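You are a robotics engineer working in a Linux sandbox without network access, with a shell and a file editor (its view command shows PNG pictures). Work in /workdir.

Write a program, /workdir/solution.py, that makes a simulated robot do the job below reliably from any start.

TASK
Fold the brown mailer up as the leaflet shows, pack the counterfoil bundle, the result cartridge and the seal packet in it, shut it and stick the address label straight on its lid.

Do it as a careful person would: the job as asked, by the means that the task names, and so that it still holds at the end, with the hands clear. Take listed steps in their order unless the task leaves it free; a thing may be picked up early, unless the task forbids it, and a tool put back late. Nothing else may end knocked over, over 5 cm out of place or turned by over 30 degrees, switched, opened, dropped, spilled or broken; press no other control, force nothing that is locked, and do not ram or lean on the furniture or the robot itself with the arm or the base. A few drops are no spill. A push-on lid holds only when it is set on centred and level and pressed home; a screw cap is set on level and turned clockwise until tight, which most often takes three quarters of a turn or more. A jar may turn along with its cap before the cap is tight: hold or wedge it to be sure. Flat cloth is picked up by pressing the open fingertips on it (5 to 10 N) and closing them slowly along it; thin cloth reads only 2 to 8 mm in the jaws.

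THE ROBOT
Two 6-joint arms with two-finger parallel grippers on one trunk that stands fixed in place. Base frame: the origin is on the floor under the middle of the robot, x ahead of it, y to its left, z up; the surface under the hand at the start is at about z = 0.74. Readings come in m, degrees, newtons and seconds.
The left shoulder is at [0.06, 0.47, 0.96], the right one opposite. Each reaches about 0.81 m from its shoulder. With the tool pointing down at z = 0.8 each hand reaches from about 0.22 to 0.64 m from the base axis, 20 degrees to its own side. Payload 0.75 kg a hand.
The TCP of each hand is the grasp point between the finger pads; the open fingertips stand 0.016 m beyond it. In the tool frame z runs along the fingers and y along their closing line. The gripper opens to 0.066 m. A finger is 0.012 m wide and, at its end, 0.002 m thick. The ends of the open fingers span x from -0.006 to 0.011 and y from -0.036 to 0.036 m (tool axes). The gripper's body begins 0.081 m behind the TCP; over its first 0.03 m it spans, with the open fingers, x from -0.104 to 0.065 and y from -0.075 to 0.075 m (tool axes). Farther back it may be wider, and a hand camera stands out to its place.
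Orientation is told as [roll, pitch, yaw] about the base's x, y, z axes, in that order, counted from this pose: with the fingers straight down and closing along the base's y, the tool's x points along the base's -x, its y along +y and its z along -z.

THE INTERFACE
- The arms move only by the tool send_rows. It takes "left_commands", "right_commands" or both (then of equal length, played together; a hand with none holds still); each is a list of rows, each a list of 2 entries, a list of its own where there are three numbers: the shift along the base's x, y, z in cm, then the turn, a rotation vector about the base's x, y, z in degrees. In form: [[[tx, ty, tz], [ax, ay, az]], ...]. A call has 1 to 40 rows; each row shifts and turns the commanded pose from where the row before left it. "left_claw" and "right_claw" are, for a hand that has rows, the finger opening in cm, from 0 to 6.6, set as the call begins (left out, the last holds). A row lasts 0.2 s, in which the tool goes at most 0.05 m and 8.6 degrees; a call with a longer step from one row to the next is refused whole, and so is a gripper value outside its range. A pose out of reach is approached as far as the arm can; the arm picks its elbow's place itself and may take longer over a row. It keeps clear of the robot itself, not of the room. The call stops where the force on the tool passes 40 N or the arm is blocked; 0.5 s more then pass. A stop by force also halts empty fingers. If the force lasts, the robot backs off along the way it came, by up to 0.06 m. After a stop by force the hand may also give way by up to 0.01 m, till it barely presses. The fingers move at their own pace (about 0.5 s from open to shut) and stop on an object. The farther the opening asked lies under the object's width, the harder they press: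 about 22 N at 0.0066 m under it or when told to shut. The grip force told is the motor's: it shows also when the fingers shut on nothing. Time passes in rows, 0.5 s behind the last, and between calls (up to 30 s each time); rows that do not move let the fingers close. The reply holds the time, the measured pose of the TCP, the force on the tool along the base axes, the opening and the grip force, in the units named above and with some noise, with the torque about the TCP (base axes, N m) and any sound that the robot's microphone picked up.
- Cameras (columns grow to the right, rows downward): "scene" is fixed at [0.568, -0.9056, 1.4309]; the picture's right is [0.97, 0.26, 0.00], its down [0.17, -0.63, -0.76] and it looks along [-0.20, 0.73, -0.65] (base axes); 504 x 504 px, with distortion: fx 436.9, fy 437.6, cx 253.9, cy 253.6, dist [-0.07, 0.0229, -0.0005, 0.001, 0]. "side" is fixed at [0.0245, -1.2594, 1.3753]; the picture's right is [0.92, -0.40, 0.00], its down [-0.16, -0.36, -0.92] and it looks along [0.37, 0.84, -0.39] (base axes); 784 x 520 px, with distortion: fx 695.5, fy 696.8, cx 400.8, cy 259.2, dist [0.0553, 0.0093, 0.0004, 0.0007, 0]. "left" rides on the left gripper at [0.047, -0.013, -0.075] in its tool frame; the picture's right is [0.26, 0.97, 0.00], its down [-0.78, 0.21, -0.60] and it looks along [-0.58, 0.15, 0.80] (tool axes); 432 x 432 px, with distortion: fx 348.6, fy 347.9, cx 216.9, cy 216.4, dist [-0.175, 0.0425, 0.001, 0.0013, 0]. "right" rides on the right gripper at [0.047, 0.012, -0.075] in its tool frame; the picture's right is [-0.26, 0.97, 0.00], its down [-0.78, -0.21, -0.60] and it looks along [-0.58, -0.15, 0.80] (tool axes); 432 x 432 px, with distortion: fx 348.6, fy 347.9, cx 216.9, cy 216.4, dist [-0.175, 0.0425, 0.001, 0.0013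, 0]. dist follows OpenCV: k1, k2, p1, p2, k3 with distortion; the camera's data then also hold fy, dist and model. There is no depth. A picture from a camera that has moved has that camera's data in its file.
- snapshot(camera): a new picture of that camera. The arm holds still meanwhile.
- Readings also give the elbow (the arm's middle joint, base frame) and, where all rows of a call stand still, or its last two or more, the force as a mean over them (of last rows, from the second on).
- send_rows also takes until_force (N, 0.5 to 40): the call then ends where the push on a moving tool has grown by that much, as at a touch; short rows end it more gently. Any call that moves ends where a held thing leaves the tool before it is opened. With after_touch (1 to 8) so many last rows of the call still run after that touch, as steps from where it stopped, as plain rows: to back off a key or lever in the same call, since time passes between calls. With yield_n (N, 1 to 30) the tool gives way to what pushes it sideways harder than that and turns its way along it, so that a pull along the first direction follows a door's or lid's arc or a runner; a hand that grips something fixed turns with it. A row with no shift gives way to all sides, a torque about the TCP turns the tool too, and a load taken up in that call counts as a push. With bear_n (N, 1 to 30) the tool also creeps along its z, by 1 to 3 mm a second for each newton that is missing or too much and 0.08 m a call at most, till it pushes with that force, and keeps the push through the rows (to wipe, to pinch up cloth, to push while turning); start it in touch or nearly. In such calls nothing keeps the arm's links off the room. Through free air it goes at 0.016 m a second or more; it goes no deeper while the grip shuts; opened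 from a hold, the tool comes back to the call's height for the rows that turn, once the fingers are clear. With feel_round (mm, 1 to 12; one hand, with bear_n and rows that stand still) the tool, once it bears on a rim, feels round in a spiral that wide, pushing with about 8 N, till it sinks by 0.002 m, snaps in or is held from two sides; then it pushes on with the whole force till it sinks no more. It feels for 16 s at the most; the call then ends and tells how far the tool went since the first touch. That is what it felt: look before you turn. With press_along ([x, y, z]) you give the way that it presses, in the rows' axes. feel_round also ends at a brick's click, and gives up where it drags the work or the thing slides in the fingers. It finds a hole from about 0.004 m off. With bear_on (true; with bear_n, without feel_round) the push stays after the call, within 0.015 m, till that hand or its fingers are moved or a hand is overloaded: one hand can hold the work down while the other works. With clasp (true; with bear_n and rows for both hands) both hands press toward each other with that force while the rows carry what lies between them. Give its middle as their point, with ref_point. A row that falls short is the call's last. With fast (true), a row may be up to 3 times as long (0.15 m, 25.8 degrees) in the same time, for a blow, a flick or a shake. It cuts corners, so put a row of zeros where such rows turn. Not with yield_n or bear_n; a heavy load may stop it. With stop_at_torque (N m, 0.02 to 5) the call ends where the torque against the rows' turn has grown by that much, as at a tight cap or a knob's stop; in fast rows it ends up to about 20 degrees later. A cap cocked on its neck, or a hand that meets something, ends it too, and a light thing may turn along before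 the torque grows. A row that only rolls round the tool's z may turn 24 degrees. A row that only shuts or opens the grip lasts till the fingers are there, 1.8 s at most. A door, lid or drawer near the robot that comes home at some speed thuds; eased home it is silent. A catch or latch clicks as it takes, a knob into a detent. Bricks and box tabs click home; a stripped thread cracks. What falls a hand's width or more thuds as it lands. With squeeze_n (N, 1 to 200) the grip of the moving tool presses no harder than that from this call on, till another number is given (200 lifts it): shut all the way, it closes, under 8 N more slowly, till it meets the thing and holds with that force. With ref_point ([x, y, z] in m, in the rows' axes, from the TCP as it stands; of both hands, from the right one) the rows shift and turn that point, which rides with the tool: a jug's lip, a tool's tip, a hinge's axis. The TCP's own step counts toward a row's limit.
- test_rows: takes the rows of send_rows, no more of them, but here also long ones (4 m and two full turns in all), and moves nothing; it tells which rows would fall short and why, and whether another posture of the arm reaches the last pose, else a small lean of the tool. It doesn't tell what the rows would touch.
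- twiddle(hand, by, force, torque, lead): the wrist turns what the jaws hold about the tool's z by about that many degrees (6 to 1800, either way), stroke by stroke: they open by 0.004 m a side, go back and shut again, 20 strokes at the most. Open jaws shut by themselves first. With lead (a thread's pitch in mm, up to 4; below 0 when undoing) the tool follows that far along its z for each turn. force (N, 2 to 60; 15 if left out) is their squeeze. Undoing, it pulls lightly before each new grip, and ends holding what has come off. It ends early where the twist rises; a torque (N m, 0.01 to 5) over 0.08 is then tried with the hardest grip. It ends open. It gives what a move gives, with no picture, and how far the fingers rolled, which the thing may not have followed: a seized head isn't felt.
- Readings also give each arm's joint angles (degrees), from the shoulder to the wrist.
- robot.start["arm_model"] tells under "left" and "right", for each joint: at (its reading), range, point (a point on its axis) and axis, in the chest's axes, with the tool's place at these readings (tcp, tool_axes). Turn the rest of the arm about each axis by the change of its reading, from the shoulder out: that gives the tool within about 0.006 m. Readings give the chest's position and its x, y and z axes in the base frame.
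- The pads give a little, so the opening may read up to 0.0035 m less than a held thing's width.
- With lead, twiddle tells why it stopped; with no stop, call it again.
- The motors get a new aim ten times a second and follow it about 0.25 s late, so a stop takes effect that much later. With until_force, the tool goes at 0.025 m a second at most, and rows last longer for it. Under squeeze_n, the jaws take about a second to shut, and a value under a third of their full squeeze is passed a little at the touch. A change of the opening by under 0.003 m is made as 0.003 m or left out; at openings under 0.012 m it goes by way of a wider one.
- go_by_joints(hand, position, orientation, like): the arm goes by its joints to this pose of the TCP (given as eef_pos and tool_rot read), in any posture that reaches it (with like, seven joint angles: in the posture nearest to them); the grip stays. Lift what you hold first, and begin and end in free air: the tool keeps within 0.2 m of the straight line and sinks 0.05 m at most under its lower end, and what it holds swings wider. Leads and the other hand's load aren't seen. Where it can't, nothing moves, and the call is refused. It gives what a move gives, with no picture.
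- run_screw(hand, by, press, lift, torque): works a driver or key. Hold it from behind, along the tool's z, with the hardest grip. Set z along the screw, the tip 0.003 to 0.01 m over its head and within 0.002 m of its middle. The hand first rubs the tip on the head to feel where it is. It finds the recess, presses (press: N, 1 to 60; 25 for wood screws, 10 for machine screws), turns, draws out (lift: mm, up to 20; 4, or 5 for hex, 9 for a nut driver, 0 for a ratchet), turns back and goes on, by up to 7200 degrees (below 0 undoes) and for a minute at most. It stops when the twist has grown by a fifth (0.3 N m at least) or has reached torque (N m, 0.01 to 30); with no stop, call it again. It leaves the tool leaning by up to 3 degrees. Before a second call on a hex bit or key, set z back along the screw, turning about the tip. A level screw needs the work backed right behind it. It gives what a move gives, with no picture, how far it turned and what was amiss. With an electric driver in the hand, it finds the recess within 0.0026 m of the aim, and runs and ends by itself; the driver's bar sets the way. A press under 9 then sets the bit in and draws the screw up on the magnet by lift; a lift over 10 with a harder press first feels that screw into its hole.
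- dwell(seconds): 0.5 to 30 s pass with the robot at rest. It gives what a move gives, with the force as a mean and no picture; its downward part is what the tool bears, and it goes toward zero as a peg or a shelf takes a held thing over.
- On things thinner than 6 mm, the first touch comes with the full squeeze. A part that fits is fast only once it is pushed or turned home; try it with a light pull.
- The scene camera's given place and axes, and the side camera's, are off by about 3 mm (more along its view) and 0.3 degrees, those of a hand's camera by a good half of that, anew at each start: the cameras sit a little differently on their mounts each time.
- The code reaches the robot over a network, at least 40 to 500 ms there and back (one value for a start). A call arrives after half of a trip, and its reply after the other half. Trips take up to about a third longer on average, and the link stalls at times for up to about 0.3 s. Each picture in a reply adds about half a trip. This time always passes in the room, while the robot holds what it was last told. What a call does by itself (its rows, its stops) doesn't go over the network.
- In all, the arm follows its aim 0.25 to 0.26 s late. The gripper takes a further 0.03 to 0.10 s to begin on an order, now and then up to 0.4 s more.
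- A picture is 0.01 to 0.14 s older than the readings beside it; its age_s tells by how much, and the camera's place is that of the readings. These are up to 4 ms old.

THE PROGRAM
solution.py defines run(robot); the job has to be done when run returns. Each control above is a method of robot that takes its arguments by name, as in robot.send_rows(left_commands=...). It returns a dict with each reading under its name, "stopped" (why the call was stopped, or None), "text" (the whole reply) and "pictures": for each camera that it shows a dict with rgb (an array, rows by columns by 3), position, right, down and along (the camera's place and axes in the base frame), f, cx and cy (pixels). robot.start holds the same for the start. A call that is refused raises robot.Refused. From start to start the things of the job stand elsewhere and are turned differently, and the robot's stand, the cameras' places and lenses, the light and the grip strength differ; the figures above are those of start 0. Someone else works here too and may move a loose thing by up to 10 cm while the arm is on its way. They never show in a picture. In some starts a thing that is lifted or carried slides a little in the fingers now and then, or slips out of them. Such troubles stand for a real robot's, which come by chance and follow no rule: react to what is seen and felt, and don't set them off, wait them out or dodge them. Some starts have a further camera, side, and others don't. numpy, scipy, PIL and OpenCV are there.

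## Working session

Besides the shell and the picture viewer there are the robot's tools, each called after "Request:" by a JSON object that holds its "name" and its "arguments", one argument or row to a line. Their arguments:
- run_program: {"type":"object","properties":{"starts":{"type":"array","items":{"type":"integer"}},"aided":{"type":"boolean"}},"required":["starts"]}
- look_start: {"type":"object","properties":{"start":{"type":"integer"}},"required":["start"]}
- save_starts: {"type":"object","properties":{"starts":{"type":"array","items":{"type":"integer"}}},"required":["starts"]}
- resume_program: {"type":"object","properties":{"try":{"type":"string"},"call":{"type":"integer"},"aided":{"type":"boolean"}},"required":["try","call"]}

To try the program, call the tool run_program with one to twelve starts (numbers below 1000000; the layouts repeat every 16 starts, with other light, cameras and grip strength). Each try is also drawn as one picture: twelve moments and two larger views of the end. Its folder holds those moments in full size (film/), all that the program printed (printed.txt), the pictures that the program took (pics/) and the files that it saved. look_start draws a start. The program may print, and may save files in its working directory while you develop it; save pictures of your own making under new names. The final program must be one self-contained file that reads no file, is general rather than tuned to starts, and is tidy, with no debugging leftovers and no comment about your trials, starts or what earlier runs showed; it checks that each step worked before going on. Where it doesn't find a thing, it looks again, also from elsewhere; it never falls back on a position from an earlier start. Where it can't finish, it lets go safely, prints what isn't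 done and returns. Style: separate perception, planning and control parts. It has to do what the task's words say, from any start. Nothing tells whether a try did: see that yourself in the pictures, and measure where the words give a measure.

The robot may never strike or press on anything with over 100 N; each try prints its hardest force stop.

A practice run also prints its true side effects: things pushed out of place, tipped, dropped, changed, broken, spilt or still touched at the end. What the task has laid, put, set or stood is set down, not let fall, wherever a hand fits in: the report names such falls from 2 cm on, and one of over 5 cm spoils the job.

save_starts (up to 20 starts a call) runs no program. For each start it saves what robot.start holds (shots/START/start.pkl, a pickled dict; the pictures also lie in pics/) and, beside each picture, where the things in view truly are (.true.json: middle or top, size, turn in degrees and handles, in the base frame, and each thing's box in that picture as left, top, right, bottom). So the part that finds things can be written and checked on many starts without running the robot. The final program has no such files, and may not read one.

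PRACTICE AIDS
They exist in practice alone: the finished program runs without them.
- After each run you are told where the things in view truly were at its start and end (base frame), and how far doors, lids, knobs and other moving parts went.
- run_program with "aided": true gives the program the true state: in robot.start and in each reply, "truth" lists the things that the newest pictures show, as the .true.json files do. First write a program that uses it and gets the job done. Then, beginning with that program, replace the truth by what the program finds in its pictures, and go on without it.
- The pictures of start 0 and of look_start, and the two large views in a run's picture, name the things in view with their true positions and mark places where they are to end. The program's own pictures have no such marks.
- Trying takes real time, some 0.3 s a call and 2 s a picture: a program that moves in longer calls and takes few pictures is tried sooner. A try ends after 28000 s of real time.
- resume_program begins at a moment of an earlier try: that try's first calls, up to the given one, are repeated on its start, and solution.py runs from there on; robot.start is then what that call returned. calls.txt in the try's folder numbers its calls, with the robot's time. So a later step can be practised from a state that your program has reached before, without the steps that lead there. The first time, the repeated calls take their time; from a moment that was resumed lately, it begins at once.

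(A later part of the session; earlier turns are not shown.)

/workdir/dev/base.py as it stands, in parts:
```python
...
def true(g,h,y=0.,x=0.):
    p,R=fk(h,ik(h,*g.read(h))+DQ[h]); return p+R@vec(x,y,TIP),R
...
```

```bash
cd /workdir; ./lg
```

```text
6 press |L -101,-1,2 e-1,-1,-1 F-1,0,7 w0 |R 101,-1,3 e1,-1,0 F4,-4,13 w0 | 337,-1,741 -89  
7 drag |L -99,0,2 e2,-8,-1 F-7,-8,12 w0 |R 100,1,2 e0,-7,-1 F6,-8,11 w0 | 364,-1,741 -89  
8 drag |L -97,1,3 e2,-7,0 F-6,-9,13 w0 |R 100,2,2 e-1,-6,-1 F4,-7,10 w0 | 404,1,742 -89  
[ 60.2459  43.6183  82.0937  -1.6469  50.9637 154.2993]
15 down 5 |L -54,-19,3 e1,2,0 F0,-1,19 w0 |R 30,-124,0 e0,-1,0 F3,-1,5 w66 | 405,1,741 -89  
16 in |L -55,-19,3 e0,2,0 F0,-2,18 w0 |R 30,-119,1 e0,-1,0 F8,-8,3 w66 | 405,1,741 -89  
17 arc |L -55,-19,3 e0,2,0 F1,-1,19 w0 |R 30,-118,4 e0,-1,-1 F0,-3,-4 w66 | 405,1,741 -89  fw=2.7
18 arc |L -55,-19,3 e0,2,0 F1,0,18 w0 |R 30,-118,7 e0,-1,-2 F0,-4,-6 w66 | 405,1,741 -89  fw=5.7
19 arc |L -55,-20,3 e0,2,0 F-1,-1,20 w0 |R 34,-104,19 e4,13,3 F-1,1,-3 w66 | 406,1,741 -89  
20 arc |L -55,-20,3 e0,2,0 F-1,-1,20 w0 |R 33,-102,25 e3,12,3 F-1,1,-3 w66 | 406,1,741 -89  
21 off |L -55,-20,3 e0,2,0 F0,-1,20 w0 |R 29,-129,36 e-1,-2,1 F-7,3,-3 w66 | 406,1,741 -89  
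[ 63.9971  41.086   87.4424 -14.9067  45.3976 167.1585]
23 down 15 |L -55,-20,3 e0,2,0 F-1,-1,18 w0 |R 31,-125,1 e1,-3,1 F1,-1,6 w66 | 406,1,741 -89  
24 in |L -55,-19,3 e0,2,0 F0,-1,17 w0 |R 28,-119,1 e0,-2,1 F5,-7,1 w66 | 406,1,741 -88  
25 arc |L -55,-19,3 e1,2,0 F0,-1,19 w0 |R 28,-119,3 e0,-2,-2 F-1,-3,-5 w66 | 406,1,741 -88  fw=1.3
26 arc |L -55,-19,3 e1,2,0 F0,-1,18 w0 |R 29,-119,7 e0,-2,-2 F-2,-3,-6 w66 | 406,1,741 -88  fw=5.2
27 arc |L -55,-19,3 e1,2,0 F-2,-2,19 w0 |R 30,-104,20 e3,11,4 F-1,2,-4 w66 | 406,1,741 -88  
28 arc |L -55,-19,3 e1,2,0 F-1,-2,18 w0 |R 30,-103,26 e2,10,4 F-1,-1,-3 w66 | 406,1,741 -88  
29 off |L -55,-19,3 e1,2,0 F0,0,19 w0 |R 27,-128,35 e-1,-2,0 F-6,2,-4 w66 | 406,1,741 -88  
[  67.9337   39.4087   92.7417  -30.8826   42.1293 -177.5365]
   !! 30 ['right hand out of reach, approached as far as the arm can: row 2 (row 2: joint 6 at its end (1 is at the shoulder); short by 0.012 m and 3.0 degrees)']
31 down 25 |L -55,-19,3 e1,2,0 F-1,-2,20 w0 |R 29,-124,10 e-1,-1,8 F4,-3,2 w66 | 406,1,741 -88  
32 in |L -55,-19,3 e1,2,0 F-1,-1,19 w0 |R 29,-107,14 e0,10,12 F4,-2,3 w66 | 406,1,741 -88  
33 arc |L -55,-19,3 e1,2,0 F-1,0,20 w0 |R 28,-104,21 e-1,13,15 F-3,2,-4 w66 | 406,1,741 -88  
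34 arc |L -55,-19,3 e1,2,0 F-1,-1,19 w0 |R 29,-105,25 e0,12,14 F1,0,-4 w66 | 406,1,741 -88  
35 arc |L -55,-19,3 e1,2,0 F-1,-1,20 w0 |R 28,-104,32 e-1,11,14 F-1,2,-4 w66 | 406,1,741 -88  
36 arc |L -55,-19,3 e1,2,0 F-1,-2,19 w0 |R 28,-104,37 e-1,10,13 F-1,0,-4 w66 | 406,1,741 -88  
37 off |L -55,-19,3 e1,2,0 F-1,-1,20 w0 |R 26,-126,46 e-4,-1,10 F-5,3,-3 w66 | 406,1,741 -88  
[  71.2835   39.3606   95.6131  -44.0146   42.839  -163.7591]
   !! 38 ['right hand out of reach, approached as far as the arm can: row 1 (row 1: joint 6 at its end (1 is at the shoulder); short by 0.017 m and 3.0 degrees)']
39 down 33 |L -55,-19,3 e1,2,0 F-1,-2,19 w0 |R 26,-123,36 e-4,2,30 F4,-2,2 w66 | 406,1,741 -88  
40 in |L -55,-19,3 e1,2,0 F0,-2,20 w0 |R 26,-109,39 e-3,11,34 F5,-2,2 w66 | 406,1,741 -88  
41 arc |L -55,-19,3 e1,2,0 F0,-2,19 w0 |R 27,-107,44 e-2,12,34 F-1,0,-3 w66 | 406,1,741 -88  
42 arc |L -55,-19,3 e1,2,0 F-1,-2,20 w0 |R 27,-106,48 e-2,12,34 F0,0,-4 w66 | 406,1,741 -88  
43 arc |L -55,-19,3 e1,2,0 F0,-1,19 w0 |R 26,-106,55 e-3,11,34 F-1,0,-3 w66 | 406,1,741 -88  
44 arc |L -55,-19,3 e1,2,0 F-1,-2,19 w0 |R 27,-104,61 e-2,11,34 F0,1,-4 w66 | 406,1,741 -88  
45 off |L -55,-19,3 e1,2,0 F-1,-1,19 w0 |R 25,-126,73 e-4,2,32 F-6,3,-3 w66 | 406,1,741 -88  
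```

```bash
cd /workdir && ls && cat dev/kin.py dev/ctl.py
```

```text
__pycache__
dev
lg
mk.sh
pics
runs
shots
solution.py
start0
tmp
# NOTES (working notes, not part of the solution)
Leaflet: 1 flat; 2 front+back walls up; 3 ears in; 4 outer side walls up; 5 inner walls rolled in (tabs click); 6 lid wings + tuck flap folded; 7 lid shut (wings+flap INSIDE); 8 label on lid, long side (75) across the lid depth, ~22 mm right of middle.
Mailer frame (truth yaw = direction of +x "right"; +y towards lid): base +-.088 x +-.0515; ears hinge x=+-.085; outer wall .088-.153; top .153-.160; inner .160-.2236;
back wall y .0515-.1165; lid .1165-.2163 (+-.077); tuck .2163-.274. card ~3mm. table z=.74
Items: bundle(pink) 85x45x16, cartridge(blue) 68x44x17, packet(green) 75x36x16; label 55x75 at z=.815 on feeder (120x118x75), overhanging to the robot side.
shots/0..15 = save_starts of all 16 layouts (all layouts now count as "shown"). start 13 has mailer yaw +43, others -120..-39. start 3, 15 are near (0.335,0,-90).
API: snapshot reply has only pictures/truth (no readings); send_rows reply has no pictures. run_program reply prints tail of stdout -> log to file instead.
import numpy as np, cv2, pickle
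from scipy.spatial.transform import Rotation as Rot
np.set_printoptions(precision=4, suppress=True, linewidth=200)
R0 = np.diag([-1., 1., -1.])
SIDE = {'left': 1, 'right': -1}
def vec(*a): return np.array(a, float)
def unit(v):
    v = np.asarray(v, float); return v / np.linalg.norm(v)
def rot(axis, deg): return Rot.from_rotvec(unit(axis) * np.radians(deg)).as_matrix()
def rx(d): return rot((1, 0, 0), d)
def ry(d): return rot((0, 1, 0), d)
def rz(d): return rot((0, 0, 1), d)
def rv(R): return np.degrees(Rot.from_matrix(R).as_rotvec())
def from_rv(v): return Rot.from_rotvec(np.radians(v)).as_matrix()
def rpy(a): return Rot.from_euler('xyz', a, degrees=True).as_matrix() @ R0
def tool(z, y=None, x=None):
    z = unit(z)
    if y is not None:
        y = unit(y - z * np.dot(y, z)); x = np.cross(y, z)
    else:
        x = unit(x - z * np.dot(x, z)); y = np.cross(z, x)
    return np.column_stack([x, y, z])
UP = np.hypot(.05955, .3); UA = np.degrees(np.arctan2(.05955, .3)); FORE = .3; HANDL = .1997
def fk(h, q, full=False):
    """q: six readings (deg)"""
    s = -SIDE[h]
    p = vec(.06, .47 * SIDE[h], .96); R = rz(s * q[0]); P = [p]; A = [vec(0, 0, s), R[:, 1]]; P.append(p)
    R = R @ ry(q[1]); p = p + R @ vec(.05955, 0, .3); P.append(p); A.append(R[:, 1])
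    R = R @ ry(q[2] - 90); p = p + R @ vec(.3, 0, 0); P.append(p); A.append(s * R[:, 0])
    R = R @ rx(s * q[3]); P.append(p); A.append(R[:, 1])
    R = R @ ry(q[4]); P.append(p); A.append(s * R[:, 0])
    R = R @ rx(s * q[5]); p = p + R @ vec(HANDL, 0, 0)
    R = R @ ry(90)
    return (p, R, np.array(P), np.array(A)) if full else (p, R)
def ik(h, p, R):
    s = -SIDE[h]
    w = p - R[:, 2] * HANDL - vec(.06, .47 * SIDE[h], .96)
    a = np.degrees(np.arctan2(w[1], w[0])); r = np.hypot(w[0], w[1]); d = np.linalg.norm(w)
    if d > UP + FORE: return None
    g = np.degrees(np.arccos((UP**2 + d * d - FORE**2) / (2 * UP * d))); e = np.degrees(np.arccos((UP**2 + FORE**2 - d * d) / (2 * UP * FORE)))
    q1 = np.degrees(np.arctan2(r, w[2])) - g - UA; q2 = 180 - e + UA
    M = (rz(a) @ ry(q1 + q2 - 90)).T @ R @ ry(-90)
    q4 = np.degrees(np.arccos(np.clip(M[0, 0], -1, 1))); q3 = np.degrees(np.arctan2(M[1, 0], -M[2, 0])); q5 = np.degrees(np.arctan2(M[0, 1], M[0, 2]))
    return vec(s * a, q1, q2, s * q3, q4, s * q5)
def proj_cam(p, d):
    x = d[..., 0] / d[..., 2]; y = d[..., 1] / d[..., 2]; k1, k2, p1, p2, k3 = p['dist']; r = x * x + y * y; g = 1 + k1 * r + k2 * r * r + k3 * r**3
    return np.stack([p['f'] * (x * g + 2 * p1 * x * y + p2 * (r + 2 * x * x)) + p['cx'], p['fy'] * (y * g + p1 * (r + 2 * y * y) + 2 * p2 * x * y) + p['cy']], -1)
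def cam_pose(p): return np.array(p['position'], float), np.column_stack([p['right'], p['down'], p['along']])
def proj(p, P):
    c, R = cam_pose(p); return proj_cam(p, (P - c) @ R)

def jac(h,q,at=None):
    p,R,P,A=fk(h,q,True)
    if at is not None: p=p+R@at
    return np.vstack([np.cross(A,p-P).T,A.T])
TIP = vec(.004, 0, .016)
STIFF = vec(150, 275, 227, 60, 116, 60)
def log(*a):
    with open('log.txt', 'a') as f: print(*a, file=f)
class Unreachable(Exception): pass
class Arm:
    def __init__(s, h):
        s.h = h; s.dq = np.zeros(6); s.dz = 0.; s.lead = np.zeros(6); s.push = np.zeros(3); s.trim = np.zeros(6)
    def update(s, r):
        s.read = np.array(r[s.h + '_eef_pos']), rpy(r[s.h + '_tool_rot'])
        q = ik(s.h, *s.read); s.q = q if q is not None else np.delete(r[s.h + '_joint angles'], 2)
        s.F = np.array(r.get(s.h + '_mean force', r[s.h + '_contact_force'])); s.width = r[s.h + '_grip_width']
    def tip_of(s, q):
        p, R = fk(s.h, q + s.dq); return p + R @ (TIP + [0, 0, s.dz]), R
    @property
    def tip(s): return s.tip_of(s.q)
    def solve(s, pose):
        q = ik(s.h, pose[0] - pose[1] @ (TIP + [0, 0, s.dz]), pose[1])
        if q is None: raise Unreachable(str((s.h, pose)))
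        return q - s.dq
    def radius(s, q): return UP * np.sin(np.radians(q[1] + UA)) + FORE * np.sin(np.radians(q[1] + q[2]))
    def sag(s, q): return vec(0, 2.65 * s.radius(q), .2, 0, .1, 0)
    def band(s, q): return vec(.15, .77 + 1.6 * (s.radius(q) - .4), .39, .27, .2, .15)
    def aim(s, q, push):
        s.lead = np.clip(s.lead + (q - s.goal_q) / .1, -1, 1); s.goal_q = q; s.push = push
        load = np.degrees(jac(s.h, q, TIP)[:3].T @ push / STIFF)
        lead = np.clip(s.lead + load / .15, -1, 1) if s.stick else s.lead
        p, R = fk(s.h, q - s.sag(q) + s.band(q) * lead + load + s.trim)
        a = np.round((p - s.cmd[0]) * 100, 2); b = np.round(rv(R @ s.cmd[1].T), 1)
        s.cmd = s.cmd[0] + a / 100, from_rv(b) @ s.cmd[1]
        return [a.tolist(), b.tolist()]
    stick = False
    def resync(s):
        s.cmd = fk(s.h, s.q - s.sag(s.q)); s.goal = s.tip; s.goal_q = s.q; s.lead = np.zeros(6); s.push = np.zeros(3); s.trim = np.zeros(6)
def blend(a, b, t): return a[0] + (b[0] - a[0]) * t, from_rv(rv(b[1] @ a[1].T) * t) @ a[1]
class Rig:
    def __init__(s, robot):
        s.robot = robot; s.n = 0; s.truth = {}; s.arm = {h: Arm(h) for h in SIDE}; s.L = s.arm['left']; s.R = s.arm['right']; s.take(robot.start); s.n = 0
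        for a in s.arm.values(): a.resync()
    def take(s, r):
        s.n += 1
        for t in r.get('truth', []): s.truth[t['name'].replace('brown mailer ', '')] = t
        s.fresh = {t['name'].replace('brown mailer ', '') for t in r.get('truth', [])}
        if 'time' in r:
            s.r = r
            for a in s.arm.values(): a.update(r)
            extra = [l for l in r['text'].split('\n') if not l.startswith(('time', 'left_', 'right_', 'chest', 'left joints', 'right joints', 'stops so'))]
            if extra: log('   !!', s.n, extra)
    def anchor(s, h):
        a = s.arm[h]; p, R = fk(h, a.q - a.sag(a.q)); p = p.round(4); e = Rot.from_matrix(R @ R0).as_euler('xyz', degrees=True).round(1)
        s.take(s.robot.go_by_joints(hand=h, position=p.tolist(), orientation=e.tolist())); a.resync(); a.cmd = p, rpy(e)
    def go(s, left=None, right=None, step=.03, turn=5.5, claws={}, push={}, hold=0, **k):
        paths = {h: (v if isinstance(v, list) else [v]) for h, v in (('left', left), ('right', right)) if v is not None}
        for h in claws: paths.setdefault(h, [s.arm[h].goal])
        rows = {h: [] for h in paths}
        for i in range(max(len(v) for v in paths.values())):
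            seg = {h: (s.arm[h].goal, v[min(i, len(v) - 1)]) for h, v in paths.items()}
            n = int(max(1, *[np.ceil(max(np.linalg.norm(a[0] - b[0]) / step, np.linalg.norm(rv(a[1] @ b[1].T)) / turn) - 1e-6) for a, b in seg.values()]))
            for h, (a, b) in seg.items():
                arm = s.arm[h]; f0 = arm.push; f1 = np.array(push.get(h, f0 if h in claws and left is None and right is None else (0, 0, 0)), float)
                for t in np.arange(1, n + 1) / n:
                    arm.trim = arm.trim * np.exp(-np.linalg.norm(a[0] - b[0]) / n / .05)
                    rows[h].append(arm.aim(arm.solve(blend(a, b, t)), f0 + (f1 - f0) * t))
                arm.goal = b
        for h in rows: rows[h] += [[[0, 0, 0], [0, 0, 0]]] * hold
        for i in range(0, len(next(iter(rows.values()))), 40):
            a = {h + '_commands': v[i:i + 40] for h, v in rows.items()}
            a.update({h + '_claw': v * 100 for h, v in claws.items()})
            s.take(s.robot.send_rows(**a, **k))
            if s.r['stopped']:
                for a in s.arm.values(): a.resync()
                s.state('stopped'); s.snap('scene'); raise RuntimeError(s.r['stopped'])
        return True
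    def snap(s, cam, tag=''):
        r = s.robot.snapshot(camera=cam); s.take(r); p = dict(r['pictures'][cam])
        p.update(cam=cam, tag=tag, n=s.n, r={k: v for k, v in s.r.items() if k not in ('pictures', 'truth', 'arm_model')}, truth=dict(s.truth), fresh=s.fresh, dq={h: a.dq for h, a in s.arm.items()})
        pickle.dump(p, open('shot%03d.pkl' % s.n, 'wb'))
        return p
    def frame(s):
        m = s.truth['brown mailer']; return vec(*m['centre'][:2], .74), rz(m['yaw'])
    def state(s, tag, off={}):
        O, M = s.frame(); o = '%d %s' % (s.n, tag); I = lambda v: ','.join('%d' % round(x) for x in v)
        for h, a in s.arm.items():
            p, R = a.tip
            o += ' |%s %s e%s F%s w%.0f' % (h[0].upper(), I(M.T @ (p + R[:, 1] * off.get(h, 0) - O) * 1000), I(M.T @ (p - a.goal[0]) * 1000), I(M.T @ a.F), a.width * 1000)
        m = s.truth['brown mailer']
        log(o, '|', I(np.array(m['centre']) * 1000), '%d' % m['yaw'], 't%d' % m['tilt'] if m['tilt'] else '', ' '.join('%s=%.3g' % (''.join(w[0] for w in n.split()), t['now'] if abs(t['now']) < 10 else round(t['now'])) for n, t in sorted(s.truth.items()) if 'now' in t and n in s.fresh and abs(t['now']) > .25))

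def cs(a): return np.cos(np.radians(a)),np.sin(np.radians(a))
def begin3(robot):
    g=Rig(robot); g.L.dq=vec(0.19,-0.84,0.7,0.63,-1.2,1.48); g.R.dq=vec(1.16,0.68,-0.63,-3.88,0.93,-0.57); g.L.dz=.0045
    for h in SIDE: g.anchor(h)
    return g
def frame(g):
    O,M=g.frame()
    return (lambda x,y,z:O+M@vec(x,y,z)/1000),M
```

```bash
cd /workdir && cat dev/e6.py dev/e5.py dev/view.py mk.sh lg; ls dev tmp; ls runs 2>/dev/null | tail
```

```text
def run(robot):
    g=begin3(robot); W,M=frame(g)
    T={h:M@tool(vec(.4*SIDE[h],0,-1),x=vec(0,-1,0)) for h in SIDE}
    B=lambda y,z:{h:(W(-100*SIDE[h],y,z),T[h]) for h in SIDE}
    g.go(**B(0,50),claws={'left':0,'right':0}); g.go(**B(0,12),step=.015); g.go(**B(0,3),step=.004)
    P={h:(0,0,-5) for h in SIDE}
    g.go(**B(0,3),push=P); g.state('press')
    g.go(**B(35,3),push=P,step=.008); g.state('drag')
    g.go(**B(75,3),push=P,step=.008); g.state('drag')
    g.go(**B(75,60)); W,M=frame(g)
    RL=M@tool(vec(1,0,-1),x=vec(0,-1,0))
    g.go(left=(W(-55,-20,15),RL),claws={'right':.066},right=g.R.goal); g.go(left=(W(-55,-20,3),RL),step=.004); g.go(left=g.L.goal,push={'left':(0,0,-16)},hold=2)
    for phi,x in ((5,30),(15,30),(25,30),(33,30)):
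        RR=M@tool(vec(0,cs(phi)[1],-cs(phi)[0]),x=vec(-1,0,0)); yf=-.0335*np.sign(RR[2,1])
        st=lambda t:g.state(t,{'right':yf})
        F=lambda x,y,z:(W(x,y,z)-RR[:,1]*yf,RR)
        log(g.R.solve(F(x,-122,0)))
        g.go(right=F(x,-122,20)); g.go(right=F(x,-122,0),step=.004); 
        if phi==5: g.snap('scene')
        st('down %d'%phi)
        g.go(right=F(x,-116.5,.5),step=.003,push={'right':M@vec(0,6,0)}); st('in')
        for a in (4,8,14,20):
            g.go(right=F(x,-51.5-65*cs(a)[0],.5+65*cs(a)[1]),step=.006,push={'right':M@vec(0,6,0)}); st('arc')
        g.go(right=F(x,-125,35)); st('off'); W,M=frame(g)
def cs(a): return np.cos(np.radians(a)),np.sin(np.radians(a))
def run(robot):
    g=Rig(robot); g.L.dq=vec(0.19,-0.84,0.7,0.63,-1.2,1.48); g.R.dq=vec(1.16,0.68,-0.63,-3.88,0.93,-0.57); g.L.dz=.0045
    for h in SIDE: g.anchor(h)
    O,M=g.frame()
    def W(x,y,z): return O+M@vec(x,y,z)/1000
    M=g.frame()[1]
    RL=M@tool(vec(1,0,-1),x=vec(0,-1,0))
    RR=M@tool(vec(-.7,0,-1),x=vec(0,-1,0)); yf=-.034*np.sign(RR[2,1])
    st=lambda t:g.state(t,{'right':yf})
    F=lambda x,y,z:(W(x,y,z)-RR[:,1]*yf,RR)
    g.go(left=(W(-50,0,60),RL),right=F(230,25,100),claws={'left':0})
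    g.go(left=(W(-50,0,15),RL),right=F(228,25,15),step=.015); g.snap('scene'); st('above')
    g.go(left=(W(-50,0,4),RL),right=F(228,25,3),step=.004); st('down')
    g.go(left=g.L.goal,push={'left':(0,0,-10)},hold=2); st('press')
    g.go(right=F(228,25,0)); st('z')
    g.go(right=F(219,25,.5),step=.003); st('in')
    g.go(right=[F(88+131*cs(a)[0],25,1+131*cs(a)[1]) for a in (4,9,15)],step=.02); st('arc')
    g.go(right=F(230,25,35)); st('off')
    g.go(right=F(230,25,1),step=.006); st('down')
    g.go(right=F(215,25,2),step=.004); st('in'); g.snap('right')
    g.go(right=F(200,25,6),step=.004); st('in')
    g.go(right=F(190,25,50),step=.01); st('up')
    g.go(right=F(240,0,10),step=.01); st('off')
    yf=0
    g.go(right=F(245,0,45)); g.go(claws={'right':0}); g.go(right=F(240,0,4),step=.01); st('closed')
    g.go(right=F(140,0,8),step=.01); st('under'); g.snap('scene')
    a0=10
    for a1 in (60,90,120):
        g.go(right=[F(88+50*cs(a)[0]+3*cs(a)[1],0,2+50*cs(a)[1]) for a in range(a0,a1+1,10)],step=.01); st('arc %d'%a1); g.snap('scene')
        g.go(right=[F(88+50*cs(a)[0]+3*cs(a)[1],0,2+50*cs(a)[1]) for a in range(a1,a0,-10)]+[F(200,0,8)],step=.02); st('back'); g.snap('scene')
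    g.go(right=g.R.goal,hold=30); st('wait')
    g.take(robot.dwell(seconds=30)); st('wait')
    g.take(robot.dwell(seconds=30)); st('wait')
import sys,glob,pickle,cv2,numpy as np
def shots(run):
    d=glob.glob('/workdir/runs/%03d_*'%int(run))[0]
    return [pickle.load(open(f,'rb')) for f in sorted(glob.glob(d+'/shot*.pkl'))]
def bright(im):
    im=im[:,:,::-1].astype(np.float32)/255
    return np.ascontiguousarray((np.clip(im*1.15,0,1)**.7*255).astype(np.uint8))
def tile(ims,n,out='/workdir/tmp/a.png',size=None):
    if size: ims=[cv2.resize(i,size,interpolation=cv2.INTER_AREA if i.shape[1]>size[0] else cv2.INTER_CUBIC) for i in ims]
    while len(ims)%n: ims.append(ims[0]*0)
    cv2.imwrite(out,np.vstack([np.hstack(ims[i:i+n]) for i in range(0,len(ims),n)]))
#!/bin/bash
cd /workdir; f=""; for a in "$@"; do f="$f dev/$a.py"; done; cat $f > solution.py; python3 -m py_compile solution.py
cat $(ls -d /workdir/runs/* | tail -1)/log.txt
dev:
base.py
ctl.py
e1.py
e2.py
e3.py
e4.py
e5.py
e6.py
flatfit.py
kin.py
view.py

tmp:
a.png
b.png
cal5.pkl
fing.py
geo.py
jfit.py
kp.py
kp2.py
mont.py
rect.py
scene0.png
scene1.png
scene2.png
scene3.png
004_start0
005_start3
006_start3
007_start3
008_start15
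008_start3
009_start3
010_start3
011_start3
012_start3
```

View /workdir/start0/pics/000_scene.png

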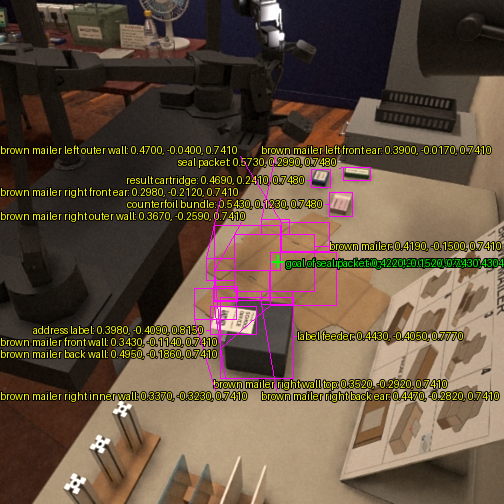

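```bash
cd /workdir && cat runs/012_start3/log.txt; ls runs/012_start3 runs/011_start3; cat runs/011_start3/log.txt; python3 -c "
import json
for t in json.load(open('shots/3/pics/000_scene.true.json')) if isinstance(json.load(open('shots/3/pics/000_scene.true.json')),list) else json.load(open('shots/3/pics/000_scene.true.json')).items(): print(t)
"; ls shots/3 shots/3/pics
```

```text
6 press |L -101,-1,2 e-1,-1,-1 F-1,0,7 w0 |R 101,-1,3 e1,-1,0 F4,-4,13 w0 | 337,-1,741 -89  
7 drag |L -99,0,2 e2,-8,-1 F-7,-8,12 w0 |R 100,1,2 e0,-7,-1 F6,-8,11 w0 | 364,-1,741 -89  
8 drag |L -97,1,3 e2,-7,0 F-6,-9,13 w0 |R 100,2,2 e-1,-6,-1 F4,-7,10 w0 | 404,1,742 -89  
[ 60.2459  43.6183  82.0937  -1.6469  50.9637 154.2993]
15 down 5 |L -54,-19,3 e1,2,0 F0,-1,19 w0 |R 30,-124,0 e0,-1,0 F3,-1,5 w66 | 405,1,741 -89  
16 in |L -55,-19,3 e0,2,0 F0,-2,18 w0 |R 30,-119,1 e0,-1,0 F8,-8,3 w66 | 405,1,741 -89  
17 arc |L -55,-19,3 e0,2,0 F1,-1,19 w0 |R 30,-118,4 e0,-1,-1 F0,-3,-4 w66 | 405,1,741 -89  fw=2.7
18 arc |L -55,-19,3 e0,2,0 F1,0,18 w0 |R 30,-118,7 e0,-1,-2 F0,-4,-6 w66 | 405,1,741 -89  fw=5.7
19 arc |L -55,-20,3 e0,2,0 F-1,-1,20 w0 |R 34,-104,19 e4,13,3 F-1,1,-3 w66 | 406,1,741 -89  
20 arc |L -55,-20,3 e0,2,0 F-1,-1,20 w0 |R 33,-102,25 e3,12,3 F-1,1,-3 w66 | 406,1,741 -89  
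21 off |L -55,-20,3 e0,2,0 F0,-1,20 w0 |R 29,-129,36 e-1,-2,1 F-7,3,-3 w66 | 406,1,741 -89  
[ 63.9971  41.086   87.4424 -14.9067  45.3976 167.1585]
23 down 15 |L -55,-20,3 e0,2,0 F-1,-1,18 w0 |R 31,-125,1 e1,-3,1 F1,-1,6 w66 | 406,1,741 -89  
24 in |L -55,-19,3 e0,2,0 F0,-1,17 w0 |R 28,-119,1 e0,-2,1 F5,-7,1 w66 | 406,1,741 -88  
25 arc |L -55,-19,3 e1,2,0 F0,-1,19 w0 |R 28,-119,3 e0,-2,-2 F-1,-3,-5 w66 | 406,1,741 -88  fw=1.3
26 arc |L -55,-19,3 e1,2,0 F0,-1,18 w0 |R 29,-119,7 e0,-2,-2 F-2,-3,-6 w66 | 406,1,741 -88  fw=5.2
27 arc |L -55,-19,3 e1,2,0 F-2,-2,19 w0 |R 30,-104,20 e3,11,4 F-1,2,-4 w66 | 406,1,741 -88  
28 arc |L -55,-19,3 e1,2,0 F-1,-2,18 w0 |R 30,-103,26 e2,10,4 F-1,-1,-3 w66 | 406,1,741 -88  
29 off |L -55,-19,3 e1,2,0 F0,0,19 w0 |R 27,-128,35 e-1,-2,0 F-6,2,-4 w66 | 406,1,741 -88  
[  67.9337   39.4087   92.7417  -30.8826   42.1293 -177.5365]
   !! 30 ['right hand out of reach, approached as far as the arm can: row 2 (row 2: joint 6 at its end (1 is at the shoulder); short by 0.012 m and 3.0 degrees)']
31 down 25 |L -55,-19,3 e1,2,0 F-1,-2,20 w0 |R 29,-124,10 e-1,-1,8 F4,-3,2 w66 | 406,1,741 -88  
32 in |L -55,-19,3 e1,2,0 F-1,-1,19 w0 |R 29,-107,14 e0,10,12 F4,-2,3 w66 | 406,1,741 -88  
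33 arc |L -55,-19,3 e1,2,0 F-1,0,20 w0 |R 28,-104,21 e-1,13,15 F-3,2,-4 w66 | 406,1,741 -88  
34 arc |L -55,-19,3 e1,2,0 F-1,-1,19 w0 |R 29,-105,25 e0,12,14 F1,0,-4 w66 | 406,1,741 -88  
35 arc |L -55,-19,3 e1,2,0 F-1,-1,20 w0 |R 28,-104,32 e-1,11,14 F-1,2,-4 w66 | 406,1,741 -88  
36 arc |L -55,-19,3 e1,2,0 F-1,-2,19 w0 |R 28,-104,37 e-1,10,13 F-1,0,-4 w66 | 406,1,741 -88  
37 off |L -55,-19,3 e1,2,0 F-1,-1,20 w0 |R 26,-126,46 e-4,-1,10 F-5,3,-3 w66 | 406,1,741 -88  
[  71.2835   39.3606   95.6131  -44.0146   42.839  -163.7591]
   !! 38 ['right hand out of reach, approached as far as the arm can: row 1 (row 1: joint 6 at its end (1 is at the shoulder); short by 0.017 m and 3.0 degrees)']
39 down 33 |L -55,-19,3 e1,2,0 F-1,-2,19 w0 |R 26,-123,36 e-4,2,30 F4,-2,2 w66 | 406,1,741 -88  
40 in |L -55,-19,3 e1,2,0 F0,-2,20 w0 |R 26,-109,39 e-3,11,34 F5,-2,2 w66 | 406,1,741 -88  
41 arc |L -55,-19,3 e1,2,0 F0,-2,19 w0 |R 27,-107,44 e-2,12,34 F-1,0,-3 w66 | 406,1,741 -88  
42 arc |L -55,-19,3 e1,2,0 F-1,-2,20 w0 |R 27,-106,48 e-2,12,34 F0,0,-4 w66 | 406,1,741 -88  
43 arc |L -55,-19,3 e1,2,0 F0,-1,19 w0 |R 26,-106,55 e-3,11,34 F-1,0,-3 w66 | 406,1,741 -88  
44 arc |L -55,-19,3 e1,2,0 F-1,-2,19 w0 |R 27,-104,61 e-2,11,34 F0,1,-4 w66 | 406,1,741 -88  
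45 off |L -55,-19,3 e1,2,0 F-1,-1,19 w0 |R 25,-126,73 e-4,2,32 F-6,3,-3 w66 | 406,1,741 -88  
runs/011_start3:
calls.txt
film
film.png
log.txt
pics
printed.txt
shot005.pkl
shot014.pkl
shot022.pkl
shot024.pkl
shot026.pkl
shot028.pkl
shot030.pkl
shot032.pkl
shot034.pkl
solution.py

runs/012_start3:
calls.txt
film
film.png
log.txt
pics
printed.txt
shot015.pkl
solution.py
5 above |L -51,-2,15 e-1,-2,0 F-4,-3,3 w0 |R 230,22,12 e2,-3,-3 F2,-2,2 w66 | 337,-1,741 -89  
6 down |L -51,-1,4 e-1,-1,0 F-3,-2,3 w0 |R 229,25,2 e1,0,-1 F2,-3,2 w66 | 337,-1,741 -89  
7 press |L -51,-1,2 e-1,-1,-2 F-4,-2,12 w0 |R 229,25,2 e1,0,-1 F2,-2,2 w66 | 337,-1,741 -89  
8 z |L -51,-1,2 e-1,-1,-2 F-4,-2,13 w0 |R 229,25,0 e1,0,0 F1,-3,3 w66 | 337,-1,741 -89  
9 in |L -51,-1,2 e-1,-1,-2 F-4,-2,14 w0 |R 225,28,-1 e6,3,-1 F8,-4,6 w66 | 337,-1,741 -89  
10 arc |L -51,-1,2 e-1,-1,-2 F-4,-2,13 w0 |R 216,25,34 e2,0,-1 F0,1,-4 w66 | 337,-1,741 -89  riw=1 rwt=1
11 off |L -51,-1,2 e-1,-1,-2 F-4,-2,13 w0 |R 232,24,34 e2,-2,-2 F-2,3,-3 w66 | 337,-1,741 -89  riw=1 rwt=1
12 down |L -51,-1,2 e-1,-1,-2 F-3,-2,12 w0 |R 231,24,1 e1,-1,0 F1,-3,2 w66 | 337,-1,741 -89  riw=1 rwt=1
13 in |L -51,-1,2 e-1,-1,-2 F-2,-2,14 w0 |R 221,28,1 e6,3,-2 F4,-4,2 w66 | 337,-1,741 -89  riw=1 row=2 rwt=2
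15 in |L -51,-1,2 e-1,-1,-2 F-3,-1,13 w0 |R 205,28,4 e5,3,-2 F4,-3,3 w66 | 337,-1,741 -89  riw=4 row=7 rwt=5
16 up |L -51,-1,2 e-1,-1,-2 F-3,-3,12 w0 |R 192,26,50 e2,1,-1 F0,1,-5 w66 | 337,-1,741 -89  riw=7 row=23 rwt=8
17 off |L -51,-1,2 e-1,-1,-2 F-2,-2,13 w0 |R 241,0,9 e1,0,-1 F0,1,2 w66 | 337,-1,741 -89  riw=1 row=7 rwt=1
20 closed |L -51,-1,2 e-1,-1,-2 F-3,-2,12 w0 |R 241,1,3 e1,1,-1 F1,-3,3 w0 | 337,-1,741 -89  riw=1 row=7 rwt=1
21 under |L 14,-1,2 e-2,1,-2 F-3,-1,14 w0 |R 224,3,4 e18,11,-4 F13,-2,3 w0 | 337,65,741 -87  riw=1 row=7 rwt=1
23 arc 60 |L 16,-1,2 e-2,1,-2 F-1,-1,11 w0 |R 189,-3,46 e5,5,1 F2,1,-3 w0 | 337,67,741 -87  riw=38 row=5 rwt=19
25 back |L 16,-1,2 e-2,1,-2 F-2,1,13 w0 |R 270,-11,7 e2,0,-1 F-2,4,-4 w0 | 337,67,741 -87  riw=16 row=7 rwt=6
27 arc 90 |L 16,-1,2 e-2,1,-2 F-3,-1,11 w0 |R 163,-4,51 e4,2,-1 F4,-4,2 w0 | 337,67,741 -87  riw=37 row=21 rwt=19
29 back |L 16,-1,2 e-2,1,-2 F-3,0,11 w0 |R 268,-12,9 e1,-1,1 F-2,3,-5 w0 | 337,67,741 -87  riw=17 row=8 rwt=7
31 arc 120 |L 17,-1,2 e-2,1,-2 F-3,-1,11 w0 |R 145,2,46 e11,7,0 F12,-7,8 w0 | 337,68,741 -87  riw=27 row=38 rwt=15
33 back |L 18,-1,2 e-2,1,-2 F-3,0,13 w0 |R 270,-11,8 e0,0,0 F-3,4,-4 w0 | 337,69,741 -87  riw=17 row=16 rwt=7
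35 wait |L 18,-1,2 e-2,1,-2 F-3,-1,13 w0 |R 270,-11,8 e0,0,0 F-2,4,-4 w0 | 337,69,741 -87  riw=17 row=16 rwt=7
36 wait |L 18,-1,2 e-2,1,-2 F-2,-1,12 w0 |R 270,-11,8 e0,0,0 F-2,4,-4 w0 | 337,69,741 -87  riw=17 row=16 rwt=7
37 wait |L 17,-1,2 e-2,1,-2 F-2,-1,12 w0 |R 269,-11,8 e0,0,0 F-2,4,-4 w0 | 337,68,741 -87  riw=17 row=16 rwt=7
('time_s', 0.0)
('things', [{'name': 'brown mailer', 'centre': [0.337, -0.001, 0.741], 'size': [0.176, 0.103, 0.003], 'yaw': -89.0, 'tilt': 0, 'foot_top_z': [0.74, 0.743], 'box': [113, 267, 188, 333]}, {'name': 'counterfoil bundle', 'centre': [0.413, 0.277, 0.748], 'size': [0.085, 0.045, 0.016], 'yaw': 15.0, 'tilt': 0, 'foot_top_z': [0.74, 0.756], 'box': [124, 208, 163, 233]}, {'name': 'brown mailer inside', 'top': [0.341, -0.001, 0.743], 'size': [0.132, 0.076], 'yaw': -89.0}, {'name': 'result cartridge', 'centre': [0.472, 0.382, 0.748], 'size': [0.068, 0.044, 0.017], 'yaw': -10.0, 'tilt': 0, 'foot_top_z': [0.74, 0.757], 'box': [139, 187, 166, 203]}, {'name': 'seal packet', 'centre': [0.528, 0.241, 0.748], 'size': [0.075, 0.036, 0.016], 'yaw': 38.0, 'tilt': 0, 'foot_top_z': [0.74, 0.756], 'box': [178, 205, 205, 227]}, {'name': 'address label', 'centre': [0.43, -0.353, 0.815], 'size': [0.055, 0.075, 0.0], 'yaw': -99.0, 'tilt': 0, 'foot_top_z': [0.815, 0.816], 'box': [242, 361, 297, 398]}, {'name': 'brown mailer left inner wall', 'centre': [0.334, 0.191, 0.741], 'handles': [[0.334, 0.215, 0.741]], 'moves': 'turns', 'axis': [1.0, 0.01, 0.0], 'pivot': [0.335, 0.159, 0.741], 'now': -0.0, 'shut_open': [90.0, 0.0], 'box': [101, 236, 147, 262]}, {'name': 'brown mailer right front ear', 'centre': [0.255, -0.11, 0.741], 'handles': [[0.259, -0.127, 0.741]], 'moves': 'turns', 'axis': [-1.0, -0.01, 0.0], 'pivot': [0.253, -0.087, 0.741], 'now': -0.0, 'shut_open':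 [90.0, 0.0], 'box': [108, 333, 145, 358]}, {'name': 'brown mailer front wall', 'centre': [0.253, -0.002, 0.741], 'moves': 'turns', 'axis': [-0.01, 1.0, 0.0], 'pivot': [0.285, -0.002, 0.741], 'now': -0.0, 'shut_open': [90.0, 0.0], 'box': [85, 282, 139, 345]}, {'name': 'brown mailer right outer wall', 'centre': [0.338, -0.122, 0.741], 'moves': 'turns', 'axis': [-1.0, -0.01, 0.0], 'pivot': [0.338, -0.09, 0.741], 'now': -0.0, 'shut_open': [90.0, 0.0], 'box': [139, 316, 202, 357]}, {'name': 'brown mailer left wall top', 'centre': [0.335, 0.156, 0.741], 'moves': 'turns', 'axis': [1.0, 0.01, 0.0], 'pivot': [0.335, 0.152, 0.741], 'now': -0.0, 'shut_open': [90.0, 0.0], 'box': [107, 250, 148, 264]}, {'name': 'brown mailer right wall top', 'centre': [0.338, -0.158, 0.741], 'moves': 'turns', 'axis': [-1.0, -0.01, 0.0], 'pivot': [0.338, -0.155, 0.741], 'now': -0.0, 'shut_open': [90.0, 0.0], 'box': [152, 337, 201, 358]}, {'name': 'brown mailer right inner wall', 'centre': [0.339, -0.193, 0.741], 'handles': [[0.339, -0.217, 0.741]], 'moves': 'turns', 'axis': [-1.0, -0.01, 0.0], 'pivot': [0.338, -0.161, 0.741], 'now': -0.0, 'shut_open': [90.0, 0.0], 'box': [153, 340, 213, 383]}, {'name': 'brown mailer right back ear', 'centre': [0.42, -0.108, 0.741], 'handles': [[0.417, -0.125, 0.741]], 'moves': 'turns', 'axis': [-1.0, -0.01, 0.0], 'pivot': [0.422, -0.085, 0.741], 'now': 0.0, 'shut_open': [90.0, 0.0], 'box': [189, 305, 220, 330]}, {'name': 'brown mailer left outer wall', 'centre': [0.335, 0.12, 0.741], 'moves': 'turns', 'axis': [1.0, 0.01, 0.0], 'pivot': [0.335, 0.087, 0.741], 'now': -0.0, 'shut_open': [90.0, 0.0], 'box': [106, 251, 159, 281]}, {'name': 'brown mailer left back ear', 'centre': [0.418, 0.107, 0.741], 'handles': [[0.414, 0.124, 0.741]], 'moves': 'turns', 'axis': [1.0, 0.01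, 0.0], 'pivot': [0.42, 0.085, 0.741], 'now': 0.0, 'shut_open': [90.0, 0.0], 'box': [154, 250, 184, 268]}])
shots/3:
pics
start.pkl

shots/3/pics:
000_left.json
000_left.png
000_left.true.json
000_right.json
000_right.png
000_right.true.json
000_scene.json
000_scene.png
000_scene.true.json
000_side.json
000_side.png
000_side.true.json
```

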